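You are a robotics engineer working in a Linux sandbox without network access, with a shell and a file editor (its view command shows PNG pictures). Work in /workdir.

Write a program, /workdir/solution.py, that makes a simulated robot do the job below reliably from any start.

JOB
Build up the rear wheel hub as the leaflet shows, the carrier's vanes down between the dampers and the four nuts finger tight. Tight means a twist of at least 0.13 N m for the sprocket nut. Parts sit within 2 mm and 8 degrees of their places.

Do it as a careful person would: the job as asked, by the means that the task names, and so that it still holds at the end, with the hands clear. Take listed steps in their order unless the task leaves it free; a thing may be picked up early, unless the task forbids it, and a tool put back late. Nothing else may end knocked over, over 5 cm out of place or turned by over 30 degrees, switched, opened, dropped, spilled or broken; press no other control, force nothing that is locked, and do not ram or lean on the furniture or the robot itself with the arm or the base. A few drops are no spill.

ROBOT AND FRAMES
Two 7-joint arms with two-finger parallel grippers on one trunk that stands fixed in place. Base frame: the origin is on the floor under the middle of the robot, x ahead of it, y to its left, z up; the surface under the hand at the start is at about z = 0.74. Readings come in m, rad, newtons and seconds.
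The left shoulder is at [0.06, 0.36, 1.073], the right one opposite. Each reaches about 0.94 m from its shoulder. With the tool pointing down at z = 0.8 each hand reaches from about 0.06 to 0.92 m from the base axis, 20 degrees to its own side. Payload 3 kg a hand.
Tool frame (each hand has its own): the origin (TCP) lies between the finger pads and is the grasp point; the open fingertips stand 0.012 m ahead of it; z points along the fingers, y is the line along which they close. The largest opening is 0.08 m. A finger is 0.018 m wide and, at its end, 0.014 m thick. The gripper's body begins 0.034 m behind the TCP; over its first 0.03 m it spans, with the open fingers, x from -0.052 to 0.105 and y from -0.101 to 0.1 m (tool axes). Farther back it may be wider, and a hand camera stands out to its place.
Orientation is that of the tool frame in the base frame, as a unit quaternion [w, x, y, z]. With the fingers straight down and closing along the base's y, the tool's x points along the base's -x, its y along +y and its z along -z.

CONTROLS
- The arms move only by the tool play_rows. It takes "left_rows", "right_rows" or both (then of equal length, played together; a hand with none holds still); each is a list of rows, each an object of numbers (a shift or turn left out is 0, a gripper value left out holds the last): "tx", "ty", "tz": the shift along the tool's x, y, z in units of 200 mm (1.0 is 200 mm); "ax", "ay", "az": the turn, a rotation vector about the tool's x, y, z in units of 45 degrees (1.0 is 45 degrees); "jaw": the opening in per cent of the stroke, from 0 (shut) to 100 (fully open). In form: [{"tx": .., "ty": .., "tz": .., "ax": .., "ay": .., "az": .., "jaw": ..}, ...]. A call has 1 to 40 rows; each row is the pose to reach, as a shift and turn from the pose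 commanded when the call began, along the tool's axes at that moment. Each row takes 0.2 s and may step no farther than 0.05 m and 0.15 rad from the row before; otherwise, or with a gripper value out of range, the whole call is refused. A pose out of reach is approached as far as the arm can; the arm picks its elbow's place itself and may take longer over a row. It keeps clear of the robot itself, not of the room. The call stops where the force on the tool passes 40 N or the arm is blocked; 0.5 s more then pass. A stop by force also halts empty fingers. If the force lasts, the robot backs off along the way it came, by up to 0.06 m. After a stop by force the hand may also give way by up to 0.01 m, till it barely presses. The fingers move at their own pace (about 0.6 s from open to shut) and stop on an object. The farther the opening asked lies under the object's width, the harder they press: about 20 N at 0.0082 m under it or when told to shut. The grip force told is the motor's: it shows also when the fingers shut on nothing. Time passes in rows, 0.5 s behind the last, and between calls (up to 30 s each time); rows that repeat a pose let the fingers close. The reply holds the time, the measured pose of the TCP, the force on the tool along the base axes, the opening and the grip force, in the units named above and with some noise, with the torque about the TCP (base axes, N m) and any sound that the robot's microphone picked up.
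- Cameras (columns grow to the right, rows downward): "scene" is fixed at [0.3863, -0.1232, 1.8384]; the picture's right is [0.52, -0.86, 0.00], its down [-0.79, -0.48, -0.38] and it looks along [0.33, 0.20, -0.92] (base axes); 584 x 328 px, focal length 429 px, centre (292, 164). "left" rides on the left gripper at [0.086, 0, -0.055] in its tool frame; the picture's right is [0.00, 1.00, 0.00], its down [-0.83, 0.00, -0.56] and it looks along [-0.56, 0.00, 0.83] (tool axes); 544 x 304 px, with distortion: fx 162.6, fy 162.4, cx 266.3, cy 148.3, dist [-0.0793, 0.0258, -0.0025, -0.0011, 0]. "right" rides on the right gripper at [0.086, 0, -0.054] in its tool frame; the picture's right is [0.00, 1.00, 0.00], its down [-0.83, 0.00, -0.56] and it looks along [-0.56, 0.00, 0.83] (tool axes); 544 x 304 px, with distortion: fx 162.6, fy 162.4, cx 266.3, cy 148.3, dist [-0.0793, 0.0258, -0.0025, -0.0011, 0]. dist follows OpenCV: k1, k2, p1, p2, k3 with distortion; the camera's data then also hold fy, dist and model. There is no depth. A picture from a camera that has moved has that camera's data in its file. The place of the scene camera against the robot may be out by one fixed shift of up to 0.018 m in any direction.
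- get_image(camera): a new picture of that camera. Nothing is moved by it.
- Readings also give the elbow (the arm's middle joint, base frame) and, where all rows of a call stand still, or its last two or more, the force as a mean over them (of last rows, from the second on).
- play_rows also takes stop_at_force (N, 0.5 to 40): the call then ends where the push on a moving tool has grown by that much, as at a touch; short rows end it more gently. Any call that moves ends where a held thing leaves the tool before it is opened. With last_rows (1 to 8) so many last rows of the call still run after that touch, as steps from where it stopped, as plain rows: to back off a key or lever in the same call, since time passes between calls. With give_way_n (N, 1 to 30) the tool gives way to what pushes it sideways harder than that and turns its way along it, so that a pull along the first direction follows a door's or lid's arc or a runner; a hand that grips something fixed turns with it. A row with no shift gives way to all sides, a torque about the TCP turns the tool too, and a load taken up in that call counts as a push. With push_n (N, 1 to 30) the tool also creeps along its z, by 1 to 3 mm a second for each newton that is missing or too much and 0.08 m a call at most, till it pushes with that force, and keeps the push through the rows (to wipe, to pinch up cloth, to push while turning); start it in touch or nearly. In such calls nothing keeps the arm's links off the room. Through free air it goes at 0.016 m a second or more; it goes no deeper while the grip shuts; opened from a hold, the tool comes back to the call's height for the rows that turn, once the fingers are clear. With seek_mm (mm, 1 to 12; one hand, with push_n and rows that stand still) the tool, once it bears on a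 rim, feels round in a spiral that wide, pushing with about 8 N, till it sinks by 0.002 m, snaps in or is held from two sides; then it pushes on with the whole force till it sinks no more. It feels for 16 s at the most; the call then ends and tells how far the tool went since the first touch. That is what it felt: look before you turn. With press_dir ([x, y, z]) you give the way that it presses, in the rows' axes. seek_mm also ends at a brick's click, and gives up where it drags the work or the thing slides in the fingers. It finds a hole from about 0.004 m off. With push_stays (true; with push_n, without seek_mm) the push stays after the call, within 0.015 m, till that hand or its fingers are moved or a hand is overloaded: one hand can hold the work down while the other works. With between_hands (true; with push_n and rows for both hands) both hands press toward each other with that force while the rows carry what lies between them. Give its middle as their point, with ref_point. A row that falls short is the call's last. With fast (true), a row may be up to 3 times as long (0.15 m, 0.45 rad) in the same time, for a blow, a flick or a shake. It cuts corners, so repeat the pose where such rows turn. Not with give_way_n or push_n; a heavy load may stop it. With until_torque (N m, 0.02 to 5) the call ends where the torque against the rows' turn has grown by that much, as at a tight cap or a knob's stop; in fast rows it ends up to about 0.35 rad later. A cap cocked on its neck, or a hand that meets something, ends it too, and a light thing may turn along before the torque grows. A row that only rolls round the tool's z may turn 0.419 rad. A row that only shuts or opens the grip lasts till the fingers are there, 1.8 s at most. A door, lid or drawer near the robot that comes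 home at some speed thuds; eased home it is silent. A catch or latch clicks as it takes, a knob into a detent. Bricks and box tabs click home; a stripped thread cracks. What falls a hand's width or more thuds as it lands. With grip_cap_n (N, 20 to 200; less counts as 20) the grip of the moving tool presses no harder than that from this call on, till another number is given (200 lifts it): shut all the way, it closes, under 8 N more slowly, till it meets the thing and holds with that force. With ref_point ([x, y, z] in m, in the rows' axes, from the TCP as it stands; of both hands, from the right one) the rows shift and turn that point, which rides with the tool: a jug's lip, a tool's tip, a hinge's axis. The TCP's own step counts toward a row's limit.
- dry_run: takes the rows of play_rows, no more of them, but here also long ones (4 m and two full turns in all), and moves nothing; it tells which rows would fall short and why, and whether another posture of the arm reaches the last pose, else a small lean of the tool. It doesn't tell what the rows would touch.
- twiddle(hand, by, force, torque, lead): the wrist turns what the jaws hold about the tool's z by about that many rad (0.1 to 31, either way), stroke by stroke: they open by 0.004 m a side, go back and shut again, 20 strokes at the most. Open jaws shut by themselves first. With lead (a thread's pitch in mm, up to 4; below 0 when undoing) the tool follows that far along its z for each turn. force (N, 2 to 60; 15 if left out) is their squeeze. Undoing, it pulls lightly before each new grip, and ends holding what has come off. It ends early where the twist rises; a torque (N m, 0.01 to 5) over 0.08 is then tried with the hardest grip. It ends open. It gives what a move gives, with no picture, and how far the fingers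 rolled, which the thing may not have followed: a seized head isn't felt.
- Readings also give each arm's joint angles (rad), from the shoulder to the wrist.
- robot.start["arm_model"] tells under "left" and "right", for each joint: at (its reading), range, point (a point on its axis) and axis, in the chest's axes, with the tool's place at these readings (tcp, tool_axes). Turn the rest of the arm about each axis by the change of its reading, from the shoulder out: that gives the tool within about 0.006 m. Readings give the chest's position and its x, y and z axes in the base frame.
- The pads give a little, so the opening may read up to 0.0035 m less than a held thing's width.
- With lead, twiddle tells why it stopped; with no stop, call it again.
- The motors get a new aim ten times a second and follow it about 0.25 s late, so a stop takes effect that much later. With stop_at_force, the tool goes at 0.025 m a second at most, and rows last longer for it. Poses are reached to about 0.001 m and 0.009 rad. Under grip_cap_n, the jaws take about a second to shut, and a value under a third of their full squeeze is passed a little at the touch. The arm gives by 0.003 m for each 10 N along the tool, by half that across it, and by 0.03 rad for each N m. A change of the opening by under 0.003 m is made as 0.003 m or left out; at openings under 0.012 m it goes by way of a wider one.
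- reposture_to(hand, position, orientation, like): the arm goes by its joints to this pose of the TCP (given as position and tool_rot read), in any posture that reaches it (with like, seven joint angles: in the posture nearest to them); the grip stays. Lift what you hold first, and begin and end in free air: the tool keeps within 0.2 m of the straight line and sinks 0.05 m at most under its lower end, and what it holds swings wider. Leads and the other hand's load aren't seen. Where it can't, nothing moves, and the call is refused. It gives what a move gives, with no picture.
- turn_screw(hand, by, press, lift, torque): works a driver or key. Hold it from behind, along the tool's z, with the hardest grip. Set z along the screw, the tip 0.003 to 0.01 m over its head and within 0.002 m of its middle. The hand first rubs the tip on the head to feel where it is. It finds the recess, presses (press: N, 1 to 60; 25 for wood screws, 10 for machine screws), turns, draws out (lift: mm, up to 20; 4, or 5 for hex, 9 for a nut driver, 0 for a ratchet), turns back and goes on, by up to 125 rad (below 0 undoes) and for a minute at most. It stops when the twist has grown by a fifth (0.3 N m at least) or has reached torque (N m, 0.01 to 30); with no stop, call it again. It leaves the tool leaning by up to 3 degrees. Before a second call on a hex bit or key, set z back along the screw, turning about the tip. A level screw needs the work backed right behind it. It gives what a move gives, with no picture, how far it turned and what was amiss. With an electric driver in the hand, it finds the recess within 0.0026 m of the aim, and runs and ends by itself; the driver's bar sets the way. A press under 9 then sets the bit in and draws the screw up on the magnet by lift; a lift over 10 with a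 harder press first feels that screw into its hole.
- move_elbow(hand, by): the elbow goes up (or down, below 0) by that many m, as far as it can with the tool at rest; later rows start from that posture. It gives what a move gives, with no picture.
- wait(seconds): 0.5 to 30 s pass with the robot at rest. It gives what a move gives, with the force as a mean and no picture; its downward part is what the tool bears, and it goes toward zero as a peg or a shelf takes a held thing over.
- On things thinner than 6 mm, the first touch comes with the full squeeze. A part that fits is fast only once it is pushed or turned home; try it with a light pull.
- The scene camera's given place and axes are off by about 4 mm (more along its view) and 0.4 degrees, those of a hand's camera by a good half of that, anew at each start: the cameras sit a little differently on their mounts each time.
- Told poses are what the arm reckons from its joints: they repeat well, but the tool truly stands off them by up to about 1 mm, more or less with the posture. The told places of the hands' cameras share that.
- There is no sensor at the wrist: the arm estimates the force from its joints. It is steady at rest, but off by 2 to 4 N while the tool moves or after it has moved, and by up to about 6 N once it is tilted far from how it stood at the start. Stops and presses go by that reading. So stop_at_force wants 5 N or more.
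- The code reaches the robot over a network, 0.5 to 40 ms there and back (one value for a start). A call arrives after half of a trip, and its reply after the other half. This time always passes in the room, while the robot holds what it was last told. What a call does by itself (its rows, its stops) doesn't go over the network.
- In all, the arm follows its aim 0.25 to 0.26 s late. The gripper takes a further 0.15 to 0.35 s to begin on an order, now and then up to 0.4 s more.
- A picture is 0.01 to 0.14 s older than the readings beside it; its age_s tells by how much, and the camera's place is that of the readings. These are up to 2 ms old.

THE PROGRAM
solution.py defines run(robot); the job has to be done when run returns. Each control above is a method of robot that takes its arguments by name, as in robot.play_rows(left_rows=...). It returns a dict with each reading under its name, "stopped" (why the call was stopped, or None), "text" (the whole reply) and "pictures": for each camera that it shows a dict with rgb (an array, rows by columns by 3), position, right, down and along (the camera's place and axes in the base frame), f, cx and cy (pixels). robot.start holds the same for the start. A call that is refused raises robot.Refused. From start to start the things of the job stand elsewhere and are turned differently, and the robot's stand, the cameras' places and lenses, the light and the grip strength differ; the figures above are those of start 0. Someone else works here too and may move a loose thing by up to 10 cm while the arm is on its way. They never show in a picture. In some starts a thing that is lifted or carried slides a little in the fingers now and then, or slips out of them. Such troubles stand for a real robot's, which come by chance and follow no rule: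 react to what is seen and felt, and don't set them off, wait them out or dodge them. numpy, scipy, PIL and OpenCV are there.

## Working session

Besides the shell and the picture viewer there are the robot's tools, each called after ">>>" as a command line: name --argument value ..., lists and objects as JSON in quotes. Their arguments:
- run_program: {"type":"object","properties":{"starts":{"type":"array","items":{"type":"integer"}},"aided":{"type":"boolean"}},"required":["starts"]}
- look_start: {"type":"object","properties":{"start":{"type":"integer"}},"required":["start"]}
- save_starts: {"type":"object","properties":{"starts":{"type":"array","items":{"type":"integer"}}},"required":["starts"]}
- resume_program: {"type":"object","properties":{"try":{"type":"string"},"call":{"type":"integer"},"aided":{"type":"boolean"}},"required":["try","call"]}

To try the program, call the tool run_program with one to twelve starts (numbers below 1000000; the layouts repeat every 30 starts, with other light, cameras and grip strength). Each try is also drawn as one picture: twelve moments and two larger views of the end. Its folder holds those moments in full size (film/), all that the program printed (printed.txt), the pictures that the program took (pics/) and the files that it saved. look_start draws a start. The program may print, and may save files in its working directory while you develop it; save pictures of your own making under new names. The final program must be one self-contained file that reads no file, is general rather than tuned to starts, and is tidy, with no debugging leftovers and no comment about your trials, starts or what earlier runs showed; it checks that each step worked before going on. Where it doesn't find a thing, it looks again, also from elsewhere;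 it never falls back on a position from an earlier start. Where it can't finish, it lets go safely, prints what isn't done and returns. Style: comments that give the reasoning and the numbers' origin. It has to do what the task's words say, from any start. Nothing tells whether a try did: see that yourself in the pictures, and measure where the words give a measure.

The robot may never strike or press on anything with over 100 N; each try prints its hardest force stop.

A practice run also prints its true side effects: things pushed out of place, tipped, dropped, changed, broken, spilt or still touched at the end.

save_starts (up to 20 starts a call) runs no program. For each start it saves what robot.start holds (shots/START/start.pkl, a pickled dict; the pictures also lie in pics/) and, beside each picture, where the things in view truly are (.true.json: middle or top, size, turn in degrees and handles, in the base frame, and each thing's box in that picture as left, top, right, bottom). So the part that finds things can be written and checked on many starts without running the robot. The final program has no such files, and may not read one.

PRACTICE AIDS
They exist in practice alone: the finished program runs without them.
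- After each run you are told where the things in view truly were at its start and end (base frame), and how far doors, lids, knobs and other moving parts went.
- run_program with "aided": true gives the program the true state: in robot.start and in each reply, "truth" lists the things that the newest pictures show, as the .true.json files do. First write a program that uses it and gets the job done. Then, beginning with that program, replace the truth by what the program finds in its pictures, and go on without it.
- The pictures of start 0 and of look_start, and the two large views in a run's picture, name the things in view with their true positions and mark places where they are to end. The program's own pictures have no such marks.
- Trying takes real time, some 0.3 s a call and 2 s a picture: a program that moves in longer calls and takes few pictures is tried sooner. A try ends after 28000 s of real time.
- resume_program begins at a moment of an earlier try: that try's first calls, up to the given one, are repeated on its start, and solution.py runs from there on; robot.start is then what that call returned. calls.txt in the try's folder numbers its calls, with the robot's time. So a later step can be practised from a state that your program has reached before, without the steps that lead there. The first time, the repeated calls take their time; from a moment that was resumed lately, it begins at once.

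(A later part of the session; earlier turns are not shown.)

View /workdir/tmp/m0.png

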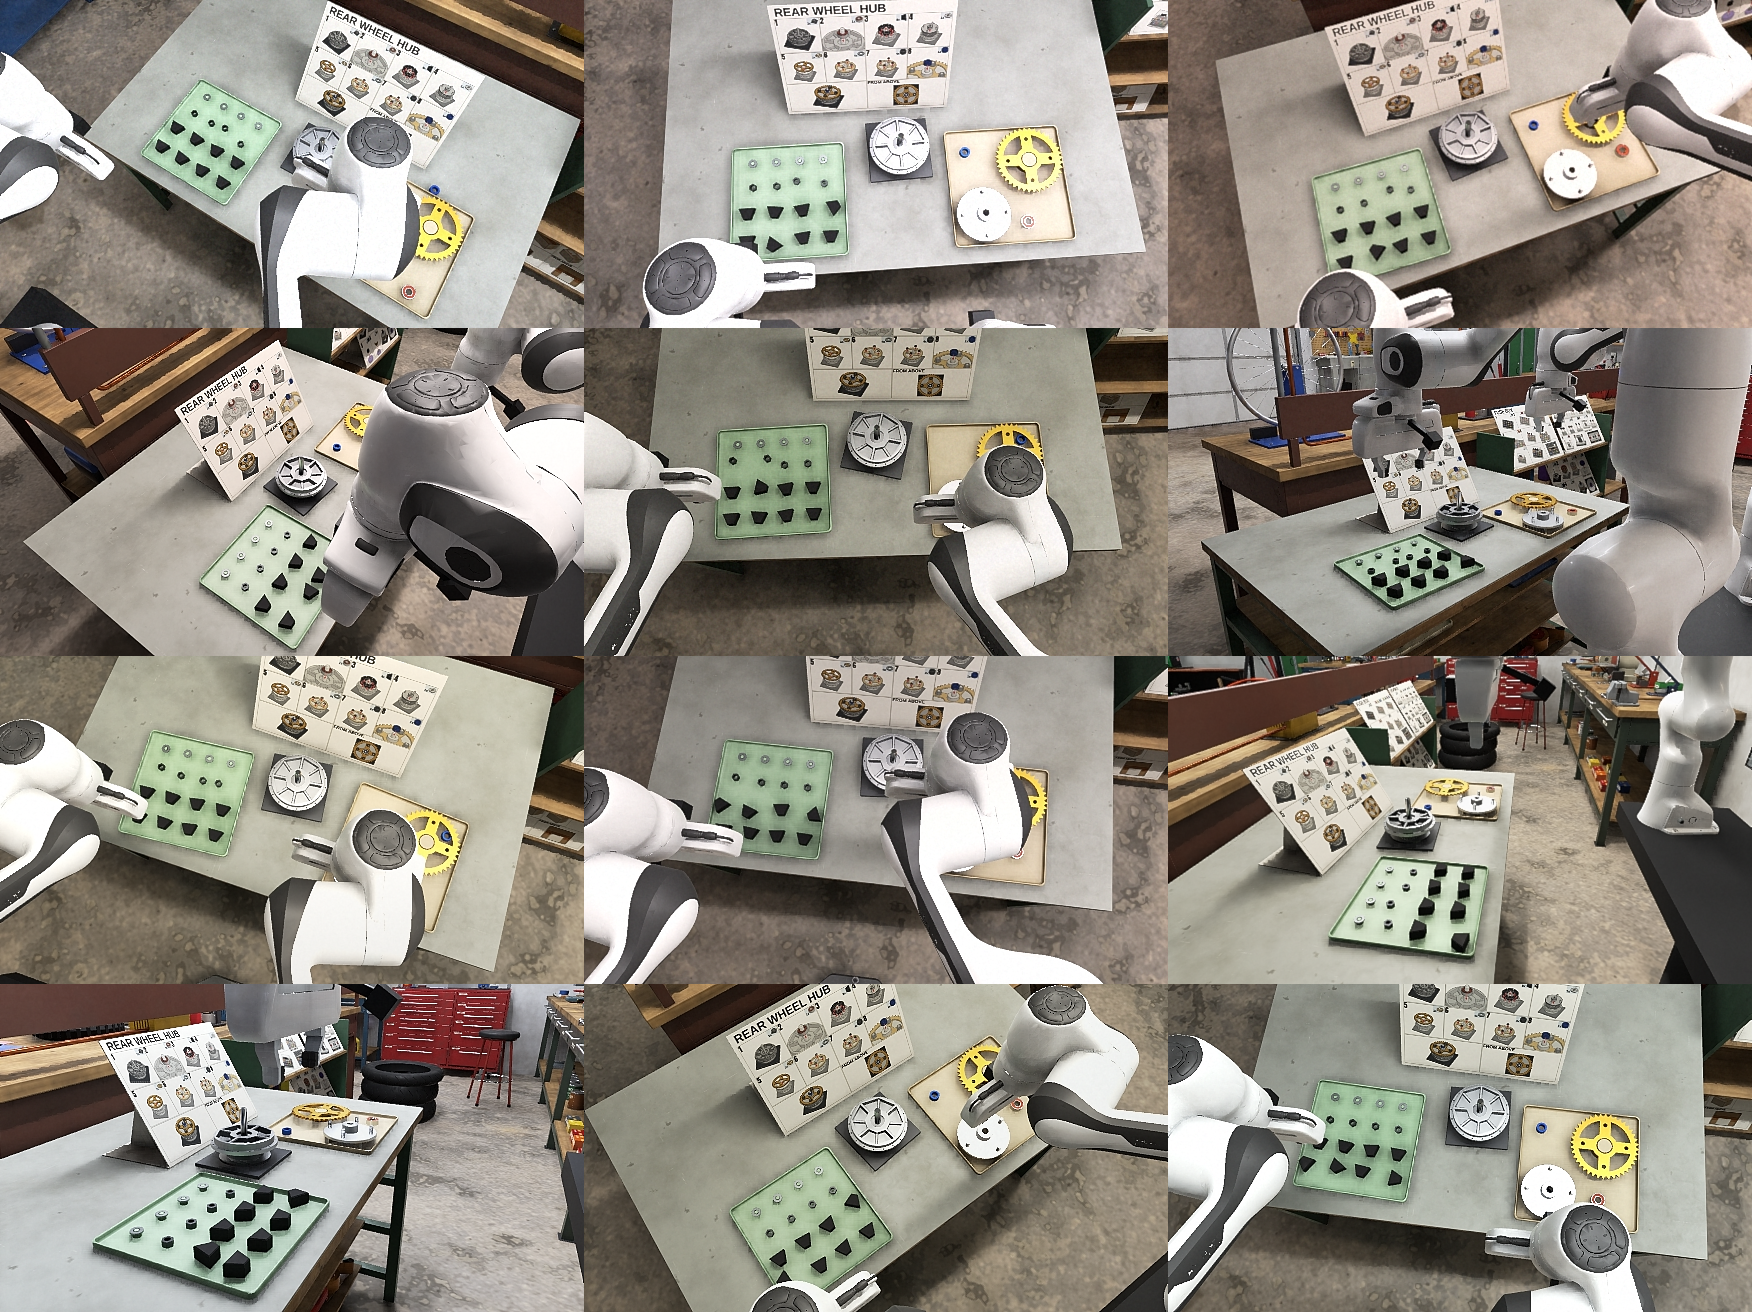

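View /workdir/tmp/m1.png

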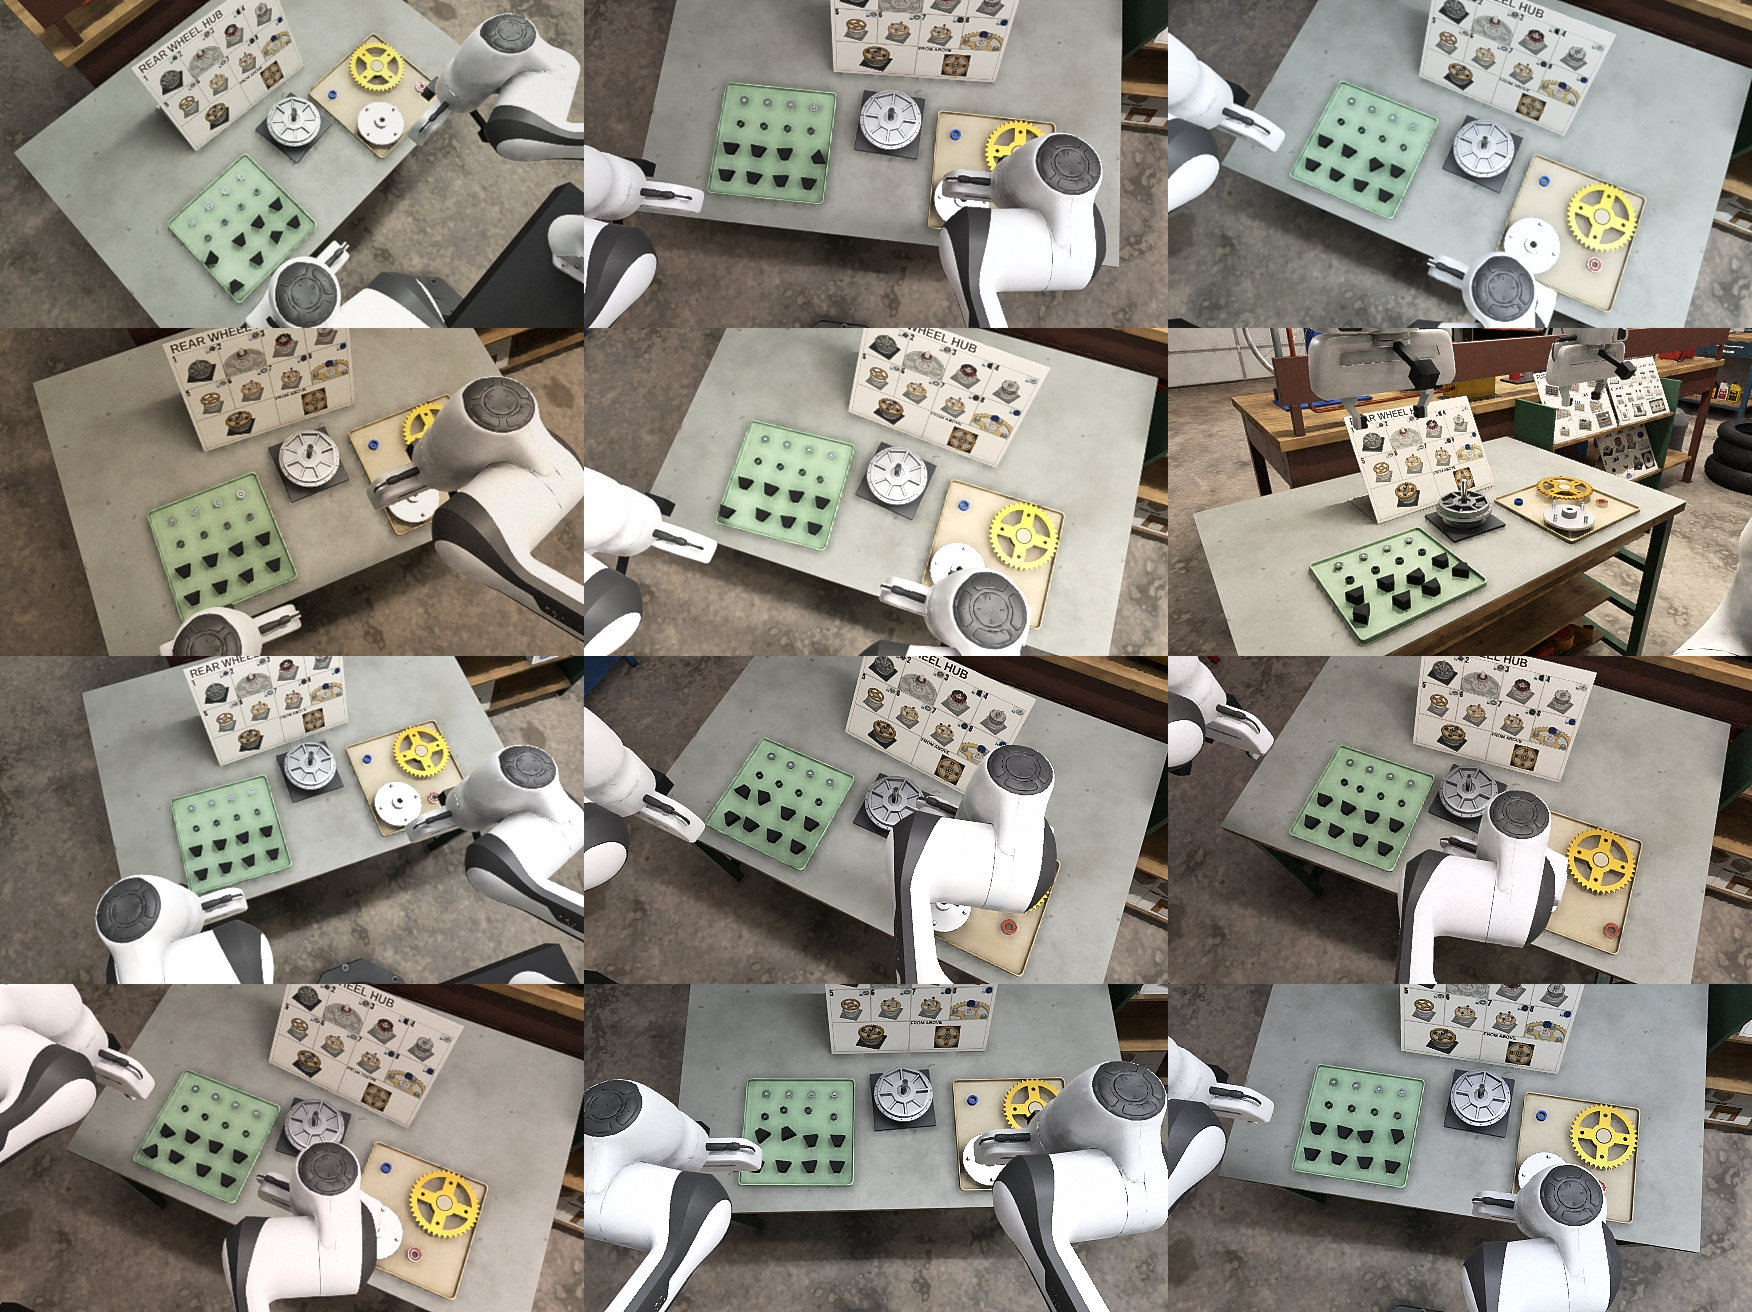

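```bash
cd /workdir; mkdir -p dev; cat > dev/base0.py <<'EOF'
import math, pickle
import numpy as np, cv2
from scipy.spatial.transform import Rotation as Rot

def qR(q):
    return Rot.from_quat([q[1], q[2], q[3], q[0]]).as_matrix()
DOWN = np.array([[-1., 0, 0], [0, 1, 0], [0, 0, -1]])
def Rz(a): return Rot.from_rotvec([0, 0, a]).as_matrix()
def Ry(a): return Rot.from_rotvec([0, a, 0]).as_matrix()
def Rx(a): return Rot.from_rotvec([a, 0, 0]).as_matrix()
CAMP = np.array([0.086, 0, -0.055])
class Bot:
    def __init__(s, robot):
        s.r = robot; s.last = robot.start; s.n = 0; s.log=[]
    def pose(s, h):
        return np.array(s.last[h + '_position']), qR(s.last[h + '_tool_rot'])
    def rows(s, h, p, R, jaw=None, step=0.04, turn=0.13):
        p0, R0 = s.pose(h)
        d = R0.T @ (np.array(p) - p0); rv = Rot.from_matrix(R0.T @ R).as_rotvec()
        n = max(1, math.ceil(np.linalg.norm(d) / step), math.ceil(np.linalg.norm(rv) / turn))
        out = []
        for i in range(1, n + 1):
            t = d * i / n / 0.2; a = rv * i / n / (math.pi / 4)
            row = dict(tx=t[0], ty=t[1], tz=t[2], ax=a[0], ay=a[1], az=a[2])
            row = {k: float(v) for k, v in row.items()}
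            if jaw is not None: row['jaw'] = float(jaw / 0.08 * 100)
            out.append(row)
        return out
    def move(s, h, p, R, jaw=None, step=0.04, turn=0.13, hold=0, **kw):
        rows = s.rows(h, p, R, jaw, step, turn)
        rows += [rows[-1]] * hold
        s.last = s.r.play_rows(**{h + '_rows': rows[:40]}, **kw)
        p1, R1 = s.pose(h)
        print('move', h, np.round(p, 4), 'err', np.round((p1 - p) * 1000, 1), np.round(Rot.from_matrix(R1 @ R.T).as_rotvec(), 3), 'F', s.last[h+'_force'], 'op', s.last[h+'_opening'], s.last[h+'_grasp_force'], s.last['stopped'], 'pics', list(s.last.get('pictures', {})), 't', s.last['clock'])
        return s.last
    def snap(s, cam, tag=''):
        rep = s.r.get_image(camera=cam)
        pic = rep['pictures'][cam]
        s.log.append(dict(tag=tag, cam=cam, pic=pic, rep={k: v for k, v in rep.items() if k != 'pictures'}, last={k: v for k, v in s.last.items() if k != 'pictures'}))
        return pic
    def save(s):
        pickle.dump(s.log, open('log.pkl', 'wb'))
    def campose(s, h, c, R, **kw):
        return s.move(h, np.array(c) - R @ CAMP, R, **kw)
EOF
cat dev/base0.py > solution.py; cat >> solution.py <<'EOF'
def run(robot):
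    b = Bot(robot)
    print(robot.start.get('truth'))
    r = b.move('right', [0.72, 0.06, 1.05], DOWN)
    print(r['text']); print(r.keys())
    b.snap('right', 'hub far')
    print(b.log[-1]['rep'])
    R = Ry(-0.3) @ DOWN
    b.move('right', [0.82, 0.06, 0.98], R)
    b.snap('right', 'leaflet')
    b.snap('scene')
    b.move('right', [0.87, 0.06, 0.95], R, jaw=0.08)
    b.snap('right', 'leaflet')
    b.move('right', [0.87, -0.06, 0.95], R, jaw=0.08)
    b.snap('right', 'leaflet')
    b.move('right', [0.87, 0.16, 0.95], R, jaw=0.08)
    b.snap('right', 'leaflet')
    b.move('right', [0.83, 0.06, 0.92], DOWN, jaw=0.08)
    b.snap('right', 'hub')
    b.move('right', [0.70, -0.15, 0.92], DOWN, jaw=0.08)
    b.move('right', [0.68, -0.15, 0.85], DOWN, jaw=0.08)
    b.snap('right', 'carrier')
    b.move('right', [0.64, -0.3, 0.83], DOWN, jaw=0.08)
    b.snap('right', 'bearing')
    b.move('right', [0.805, -0.284, 0.84], DOWN, jaw=0.08)
    b.snap('right', 'sprocket')
    b.move('left', [0.70, 0.345, 0.86], DOWN, jaw=0.08)
    b.snap('left', 'dampers')
    b.move('left', [0.82, 0.345, 0.81], DOWN, jaw=0.08)
    b.snap('left', 'washers')
    b.save()
EOF
```

```text
(no output)
```

>>> run_program --starts '[0]' --aided true

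```text
start 0: the program ran to its end; ended at 17 s after 24 calls; force stops 0; side effects: none; picture: runs/004_start0/film.png
truly, at the start (base frame, m): rear wheel hub middle [0.833, 0.059, 0.803], turned -89.0 degrees; wheel bearing middle [0.635, -0.308, 0.751], turned -4.0 degrees; rubber damper middle [0.627, 0.447, 0.756], turned 0.0 degrees; rubber damper middle [0.627, 0.379, 0.756], turned -6.0 degrees; rubber damper middle [0.627, 0.311, 0.756], turned 7.0 degrees; rubber damper middle [0.627, 0.243, 0.756], turned -2.0 degrees; rubber damper middle [0.695, 0.447, 0.756], turned 0.0 degrees; rubber damper middle [0.695, 0.379, 0.756], turned -6.0 degrees; rubber damper middle [0.695, 0.311, 0.756], turned 7.0 degrees; rubber damper middle [0.695, 0.243, 0.756], turned -2.0 degrees; sprocket carrier middle [0.676, -0.152, 0.767], turned -90.0 degrees; gold sprocket middle [0.805, -0.284, 0.767], turned -90.0 degrees; steel washer middle [0.825, 0.435, 0.753], turned -90.0 degrees; steel washer middle [0.825, 0.375, 0.753], turned -90.0 degrees; steel washer middle [0.825, 0.315, 0.753], turned -90.0 degrees; steel washer middle [0.825, 0.255, 0.753], turned -90.0 degrees
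truly, at the end (base frame, m): rear wheel hub middle [0.833, 0.059, 0.803], turned -89.0 degrees; rubber damper middle [0.627, 0.447, 0.756], turned 0.0 degrees; rubber damper middle [0.627, 0.379, 0.756], turned -6.0 degrees; rubber damper middle [0.627, 0.311, 0.756], turned 7.0 degrees; rubber damper middle [0.627, 0.243, 0.756], turned -2.0 degrees; rubber damper middle [0.695, 0.447, 0.756], turned 0.0 degrees; rubber damper middle [0.695, 0.379, 0.756], turned -6.0 degrees; rubber damper middle [0.695, 0.311, 0.756], turned 7.0 degrees; rubber damper middle [0.695, 0.243, 0.756], turned -2.0 degrees; sprocket carrier middle [0.676, -0.152, 0.767], turned -90.0 degrees; gold sprocket middle [0.805, -0.284, 0.767], turned -90.0 degrees; steel washer middle [0.825, 0.435, 0.753], turned -90.0 degrees; steel washer middle [0.825, 0.375, 0.753], turned -90.0 degrees; steel washer middle [0.825, 0.315, 0.753], turned -90.0 degrees; steel washer middle [0.825, 0.255, 0.753], turned -90.0 degrees; blue axle collar middle [0.912, -0.254, 0.747], turned -160.0 degrees
39, 0.024], 'yaw': 7.0, 'tilt': 0, 'foot_top_z': [0.744, 0.768]}, {'name': 'rubber damper', 'centre': [0.695, 0.243, 0.756], 'size': [0.028, 0.039, 0.024], 'yaw': -2.0, 'tilt': 0, 'foot_top_z': [0.744, 0.768]}, {'name': 'sprocket carrier', 'centre': [0.676, -0.152, 0.767], 'size': [0.134, 0.134, 0.046], 'yaw': -90.0, 'tilt': 0, 'foot_top_z': [0.744, 0.79]}, {'name': 'gold sprocket', 'centre': [0.805, -0.284, 0.767], 'size': [0.169, 0.169, 0.006], 'yaw': -90.0, 'tilt': 0, 'foot_top_z': [0.764, 0.77]}, {'name': 'steel washer', 'centre': [0.825, 0.435, 0.753], 'size': [0.022, 0.022, 0.003], 'yaw': -90.0, 'tilt': 0, 'foot_top_z': [0.752, 0.755]}, {'name': 'steel washer', 'centre': [0.825, 0.375, 0.753], 'size':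 [0.022, 0.022, 0.003], 'yaw': -90.0, 'tilt': 0, 'foot_top_z': [0.752, 0.755]}, {'name': 'steel washer', 'centre': [0.825, 0.315, 0.753], 'size': [0.022, 0.022, 0.003], 'yaw': -90.0, 'tilt': 0, 'foot_top_z': [0.752, 0.755]}, {'name': 'steel washer', 'centre': [0.825, 0.255, 0.753], 'size': [0.022, 0.022, 0.003], 'yaw': -90.0, 'tilt': 0, 'foot_top_z': [0.752, 0.755]}]}
move right [0.82 0.06 0.98] err [-60.4  -0.9  40.4] [ 0.004  0.172 -0.001] F [-0.3, -2.9, 0.3] op 0.0799 0.0 None pics [] t 3.0
move right [0.87 0.06 0.95] err [-107.6   -1.6   68.1] [ 0.     0.16  -0.002] F [-0.9, -1.1, -0.3] op 0.0799 0.2 None pics [] t 3.8
move right [ 0.87 -0.06  0.95] err [-15.8  15.3   8.4] [0.003 0.025 0.005] F [-0.4, -2.8, -0.1] op 0.0799 0.0 None pics [] t 5.4
move right [0.87 0.16 0.95] err [ -16.5 -203.6    8.2] [0.003 0.025 0.005] F [-1.7, -2.5, 0.3] op 0.0799 0.1 None pics [] t 6.1
move right [0.83 0.06 0.92] err [  22.7 -102.6   36.9] [ 0.002 -0.275  0.004] F [-1.8, -2.2, 0.9] op 0.0799 0.0 None pics [] t 6.9
move right [ 0.7  -0.15  0.92] err [-0.4 -0.1  1.5] [ 0.002  0.    -0.004] F [-0.5, -1.4, 0.2] op 0.0799 0.0 None pics [] t 9.2
move right [ 0.68 -0.15  0.85] err [-0.2  0.9 -0.6] [ 0.     0.    -0.004] F [-0.9, -1.7, 2.0] op 0.0799 0.1 None pics [] t 10.1
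move right [ 0.64 -0.3   0.83] err [ 0.4  0.  -0.8] [0.004 0.    0.006] F [-1.4, -1.0, 1.7] op 0.0799 0.2 None pics [] t 11.4
move right [ 0.805 -0.284  0.84 ] err [ 0.7 -0.6  0.3] [0.    0.004 0.006] F [-2.8, -1.9, 0.7] op 0.0799 0.2 None pics [] t 13.0
move left [0.7   0.345 0.86 ] err [0.2 0.4 0.6] [-0.002  0.006 -0.002] F [-0.9, -0.9, 0.1] op 0.0799 0.0 None pics [] t 15.4
move left [0.82  0.345 0.81 ] err [ 0.5 -0.2  0.2] [ 0.    -0.008 -0.002] F [0.0, -0.5, -0.7] op 0.0799 0.0 None pics [] t 16.7
```

```bash
cd /workdir; ls -R runs/004_start0 | head -80; cut -c1-400 runs/004_start0/printed.txt; cat runs/004_start0/calls.txt | cut -c1-200
```

```text
runs/004_start0:
calls.txt
film
film.png
log.pkl
pics
printed.txt
solution.py

runs/004_start0/film:
00_0s.png
01_0s.png
02_3s.png
03_3s.png
04_3s.png
05_9s.png
06_9s.png
07_15s.png
08_15s.png
09_15s.png
10_17s.png
11_17s.png

runs/004_start0/pics:
000_left.json
000_left.png
000_right.json
000_right.png
000_scene.json
000_scene.png
002_right.json
002_right.png
004_right.json
004_right.png
005_scene.json
005_scene.png
007_right.json
007_right.png
009_right.json
009_right.png
011_right.json
011_right.png
013_right.json
013_right.png
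017_right.json
017_right.png
019_right.json
019_right.png
021_right.json
021_right.png
024_left.json
024_left.png
026_left.json
026_left.png
[{'name': 'rear wheel hub', 'centre': [0.833, 0.059, 0.803], 'size': [0.16, 0.16, 0.126], 'yaw': -89.0, 'tilt': 0, 'foot_top_z': [0.74, 0.866]}, {'name': 'wheel bearing', 'centre': [0.635, -0.308, 0.751], 'size': [0.035, 0.035, 0.014], 'yaw': -4.0, 'tilt': 0, 'foot_top_z': [0.744, 0.758]}, {'name': 'rubber damper', 'centre': [0.627, 0.447, 0.756], 'size': [0.028, 0.039, 0.024], 'yaw': 0.0, 'tilt':
move right [0.72 0.06 1.05] err [-0.4 -0.1 -0.4] [0. 0. 0.] F [-1.5, -2.5, 1.2] op 0.0799 0.1 None pics [] t 2.1
clock: 2.1
left_position: [0.4549, 0.3928, 1.1]
left_tool_rot: [-0.001, 0.001, 1.0, -0.001]
left_force: [0.4, 0.2, -0.6]
left_wrist_torque: [0.07, 0.19, -0.19]
left_opening: 0.0799
left_grasp_force: 0.1
left_joint angles: [-0.105, -0.489, 0.019, 2.485, 0.01, 1.147, -0.093]
left_elbow: [-0.0151, 0.351, 1.3909]
right_position: [0.7196, 0.0599, 1.0496]
right_tool_rot: [0.0, 0.0, 1.0, 0.0]
right_force: [-1.5, -2.5, 1.2]
right_wrist_torque: [0.32, -0.27, -0.05]
right_opening: 0.0799
right_grasp_force: 0.1
right_joint angles: [0.531, 0.986, 0.101, 0.599, -0.084, 1.56, 0.588]
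right_elbow: [0.3221, -0.1958, 1.179]
right joints allow a turn about the tool's z of: [1.571, -4.189]
chest position: [0.0003, 0.0003, 1.0729]
chest axes: [[1.0, 0.0001, -0.0002], [-0.0001, 1.0, -0.0001], [0.0002, 0.0001, 1.0]]
dict_keys(['stopped', 'text', 'clock', 'left_position', 'left_tool_rot', 'left_force', 'left_wrist_torque', 'left_opening', 'left_grasp_force', 'left_joint angles', 'left_elbow', 'right_position', 'right_tool_rot', 'right_force', 'right_wrist_torque', 'right_opening', 'right_grasp_force', 'right_joint angles', 'right_elbow', "right joints allow a turn about the tool's z of", 'chest position', 'che
{'stopped': None, 'text': 'taken', 'taken': '', 'truth': [{'name': 'rear wheel hub', 'centre': [0.833, 0.059, 0.803], 'size': [0.16, 0.16, 0.126], 'yaw': -89.0, 'tilt': 0, 'foot_top_z': [0.74, 0.866]}, {'name': 'wheel bearing', 'centre': [0.635, -0.308, 0.751], 'size': [0.035, 0.035, 0.014], 'yaw': -4.0, 'tilt': 0, 'foot_top_z': [0.744, 0.758]}, {'name': 'rubber damper', 'centre': [0.627, 0.447, 0
move right [0.82 0.06 0.98] err [-60.4  -0.9  40.4] [ 0.004  0.172 -0.001] F [-0.3, -2.9, 0.3] op 0.0799 0.0 None pics [] t 3.0
move right [0.87 0.06 0.95] err [-107.6   -1.6   68.1] [ 0.     0.16  -0.002] F [-0.9, -1.1, -0.3] op 0.0799 0.2 None pics [] t 3.8
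move right [ 0.87 -0.06  0.95] err [-15.8  15.3   8.4] [0.003 0.025 0.005] F [-0.4, -2.8, -0.1] op 0.0799 0.0 None pics [] t 5.4
move right [0.87 0.16 0.95] err [ -16.5 -203.6    8.2] [0.003 0.025 0.005] F [-1.7, -2.5, 0.3] op 0.0799 0.1 None pics [] t 6.1
move right [0.83 0.06 0.92] err [  22.7 -102.6   36.9] [ 0.002 -0.275  0.004] F [-1.8, -2.2, 0.9] op 0.0799 0.0 None pics [] t 6.9
move right [ 0.7  -0.15  0.92] err [-0.4 -0.1  1.5] [ 0.002  0.    -0.004] F [-0.5, -1.4, 0.2] op 0.0799 0.0 None pics [] t 9.2
move right [ 0.68 -0.15  0.85] err [-0.2  0.9 -0.6] [ 0.     0.    -0.004] F [-0.9, -1.7, 2.0] op 0.0799 0.1 None pics [] t 10.1
move right [ 0.64 -0.3   0.83] err [ 0.4  0.  -0.8] [0.004 0.    0.006] F [-1.4, -1.0, 1.7] op 0.0799 0.2 None pics [] t 11.4
move right [ 0.805 -0.284  0.84 ] err [ 0.7 -0.6  0.3] [0.    0.004 0.006] F [-2.8, -1.9, 0.7] op 0.0799 0.2 None pics [] t 13.0
move left [0.7   0.345 0.86 ] err [0.2 0.4 0.6] [-0.002  0.006 -0.002] F [-0.9, -0.9, 0.1] op 0.0799 0.0 None pics [] t 15.4
move left [0.82  0.345 0.81 ] err [ 0.5 -0.2  0.2] [ 0.    -0.008 -0.002] F [0.0, -0.5, -0.7] op 0.0799 0.0 None pics [] t 16.7
1 2.1 s play_rows
2 2.1 s get_image
3 3.0 s play_rows
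4 3.0 s get_image
5 3.1 s get_image
6 3.8 s play_rows
7 3.9 s get_image
8 5.4 s play_rows
9 5.4 s get_image
10 6.1 s play_rows
11 6.2 s get_image
12 6.9 s play_rows
13 6.9 s get_image
14 9.2 s play_rows
15 10.1 s play_rows
16 10.1 s get_image
17 11.4 s play_rows
18 11.5 s get_image
19 13.0 s play_rows
20 13.0 s get_image
21 15.4 s play_rows
22 15.4 s get_image
23 16.7 s play_rows
24 16.7 s get_image
```

View /workdir/runs/004_start0/film.png

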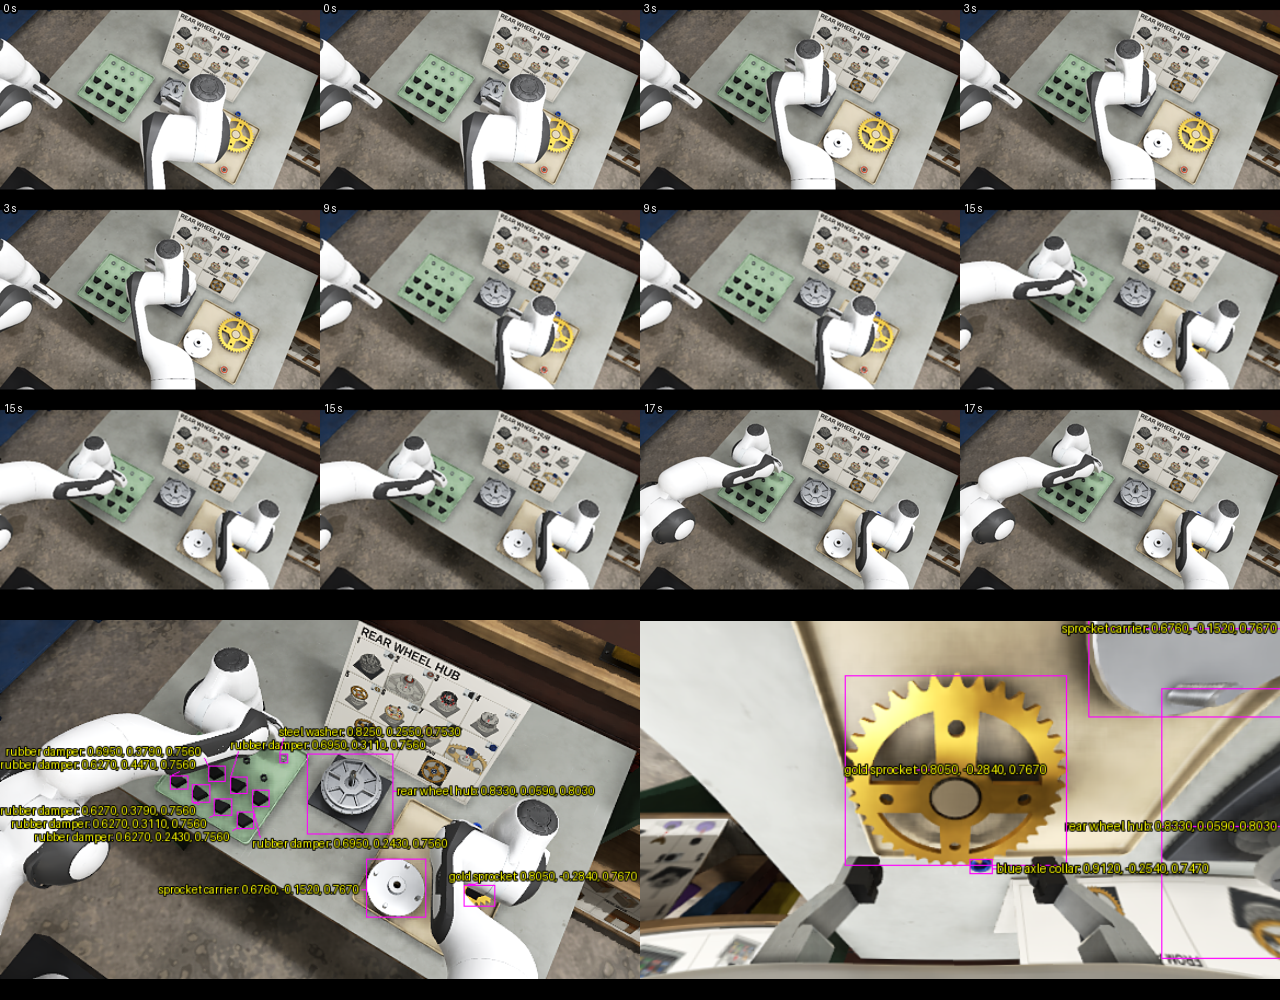

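```bash
cd /workdir; cat > dev/mont.py <<'EOF'
import sys,cv2,numpy as np
# usage: mont.py out cols scale rot files...
out,cols,scale,rot=sys.argv[1],int(sys.argv[2]),float(sys.argv[3]),int(sys.argv[4])
ims=[]
for f in sys.argv[5:]:
    im=cv2.imread(f)
    if rot and 'scene' not in f: im=im[::-1,::-1]
    im=cv2.resize(im,(int(544*scale),int(304*scale)),interpolation=cv2.INTER_CUBIC)
    cv2.putText(im,f.split('/')[-1],(4,14),0,0.5,(0,255,255),1)
    ims.append(im)
while len(ims)%cols: ims.append(np.zeros_like(ims[0]))
cv2.imwrite(out,np.vstack([np.hstack(ims[i:i+cols]) for i in range(0,len(ims),cols)]))
EOF
P=runs/004_start0/pics; python3 dev/mont.py tmp/a.png 1 3 1 $P/009_right.png; python3 dev/mont.py tmp/b.png 2 1.6 1 $P/013_right.png $P/017_right.png $P/019_right.png $P/021_right.png $P/024_left.png $P/026_left.png
```

```text
(no output)
```

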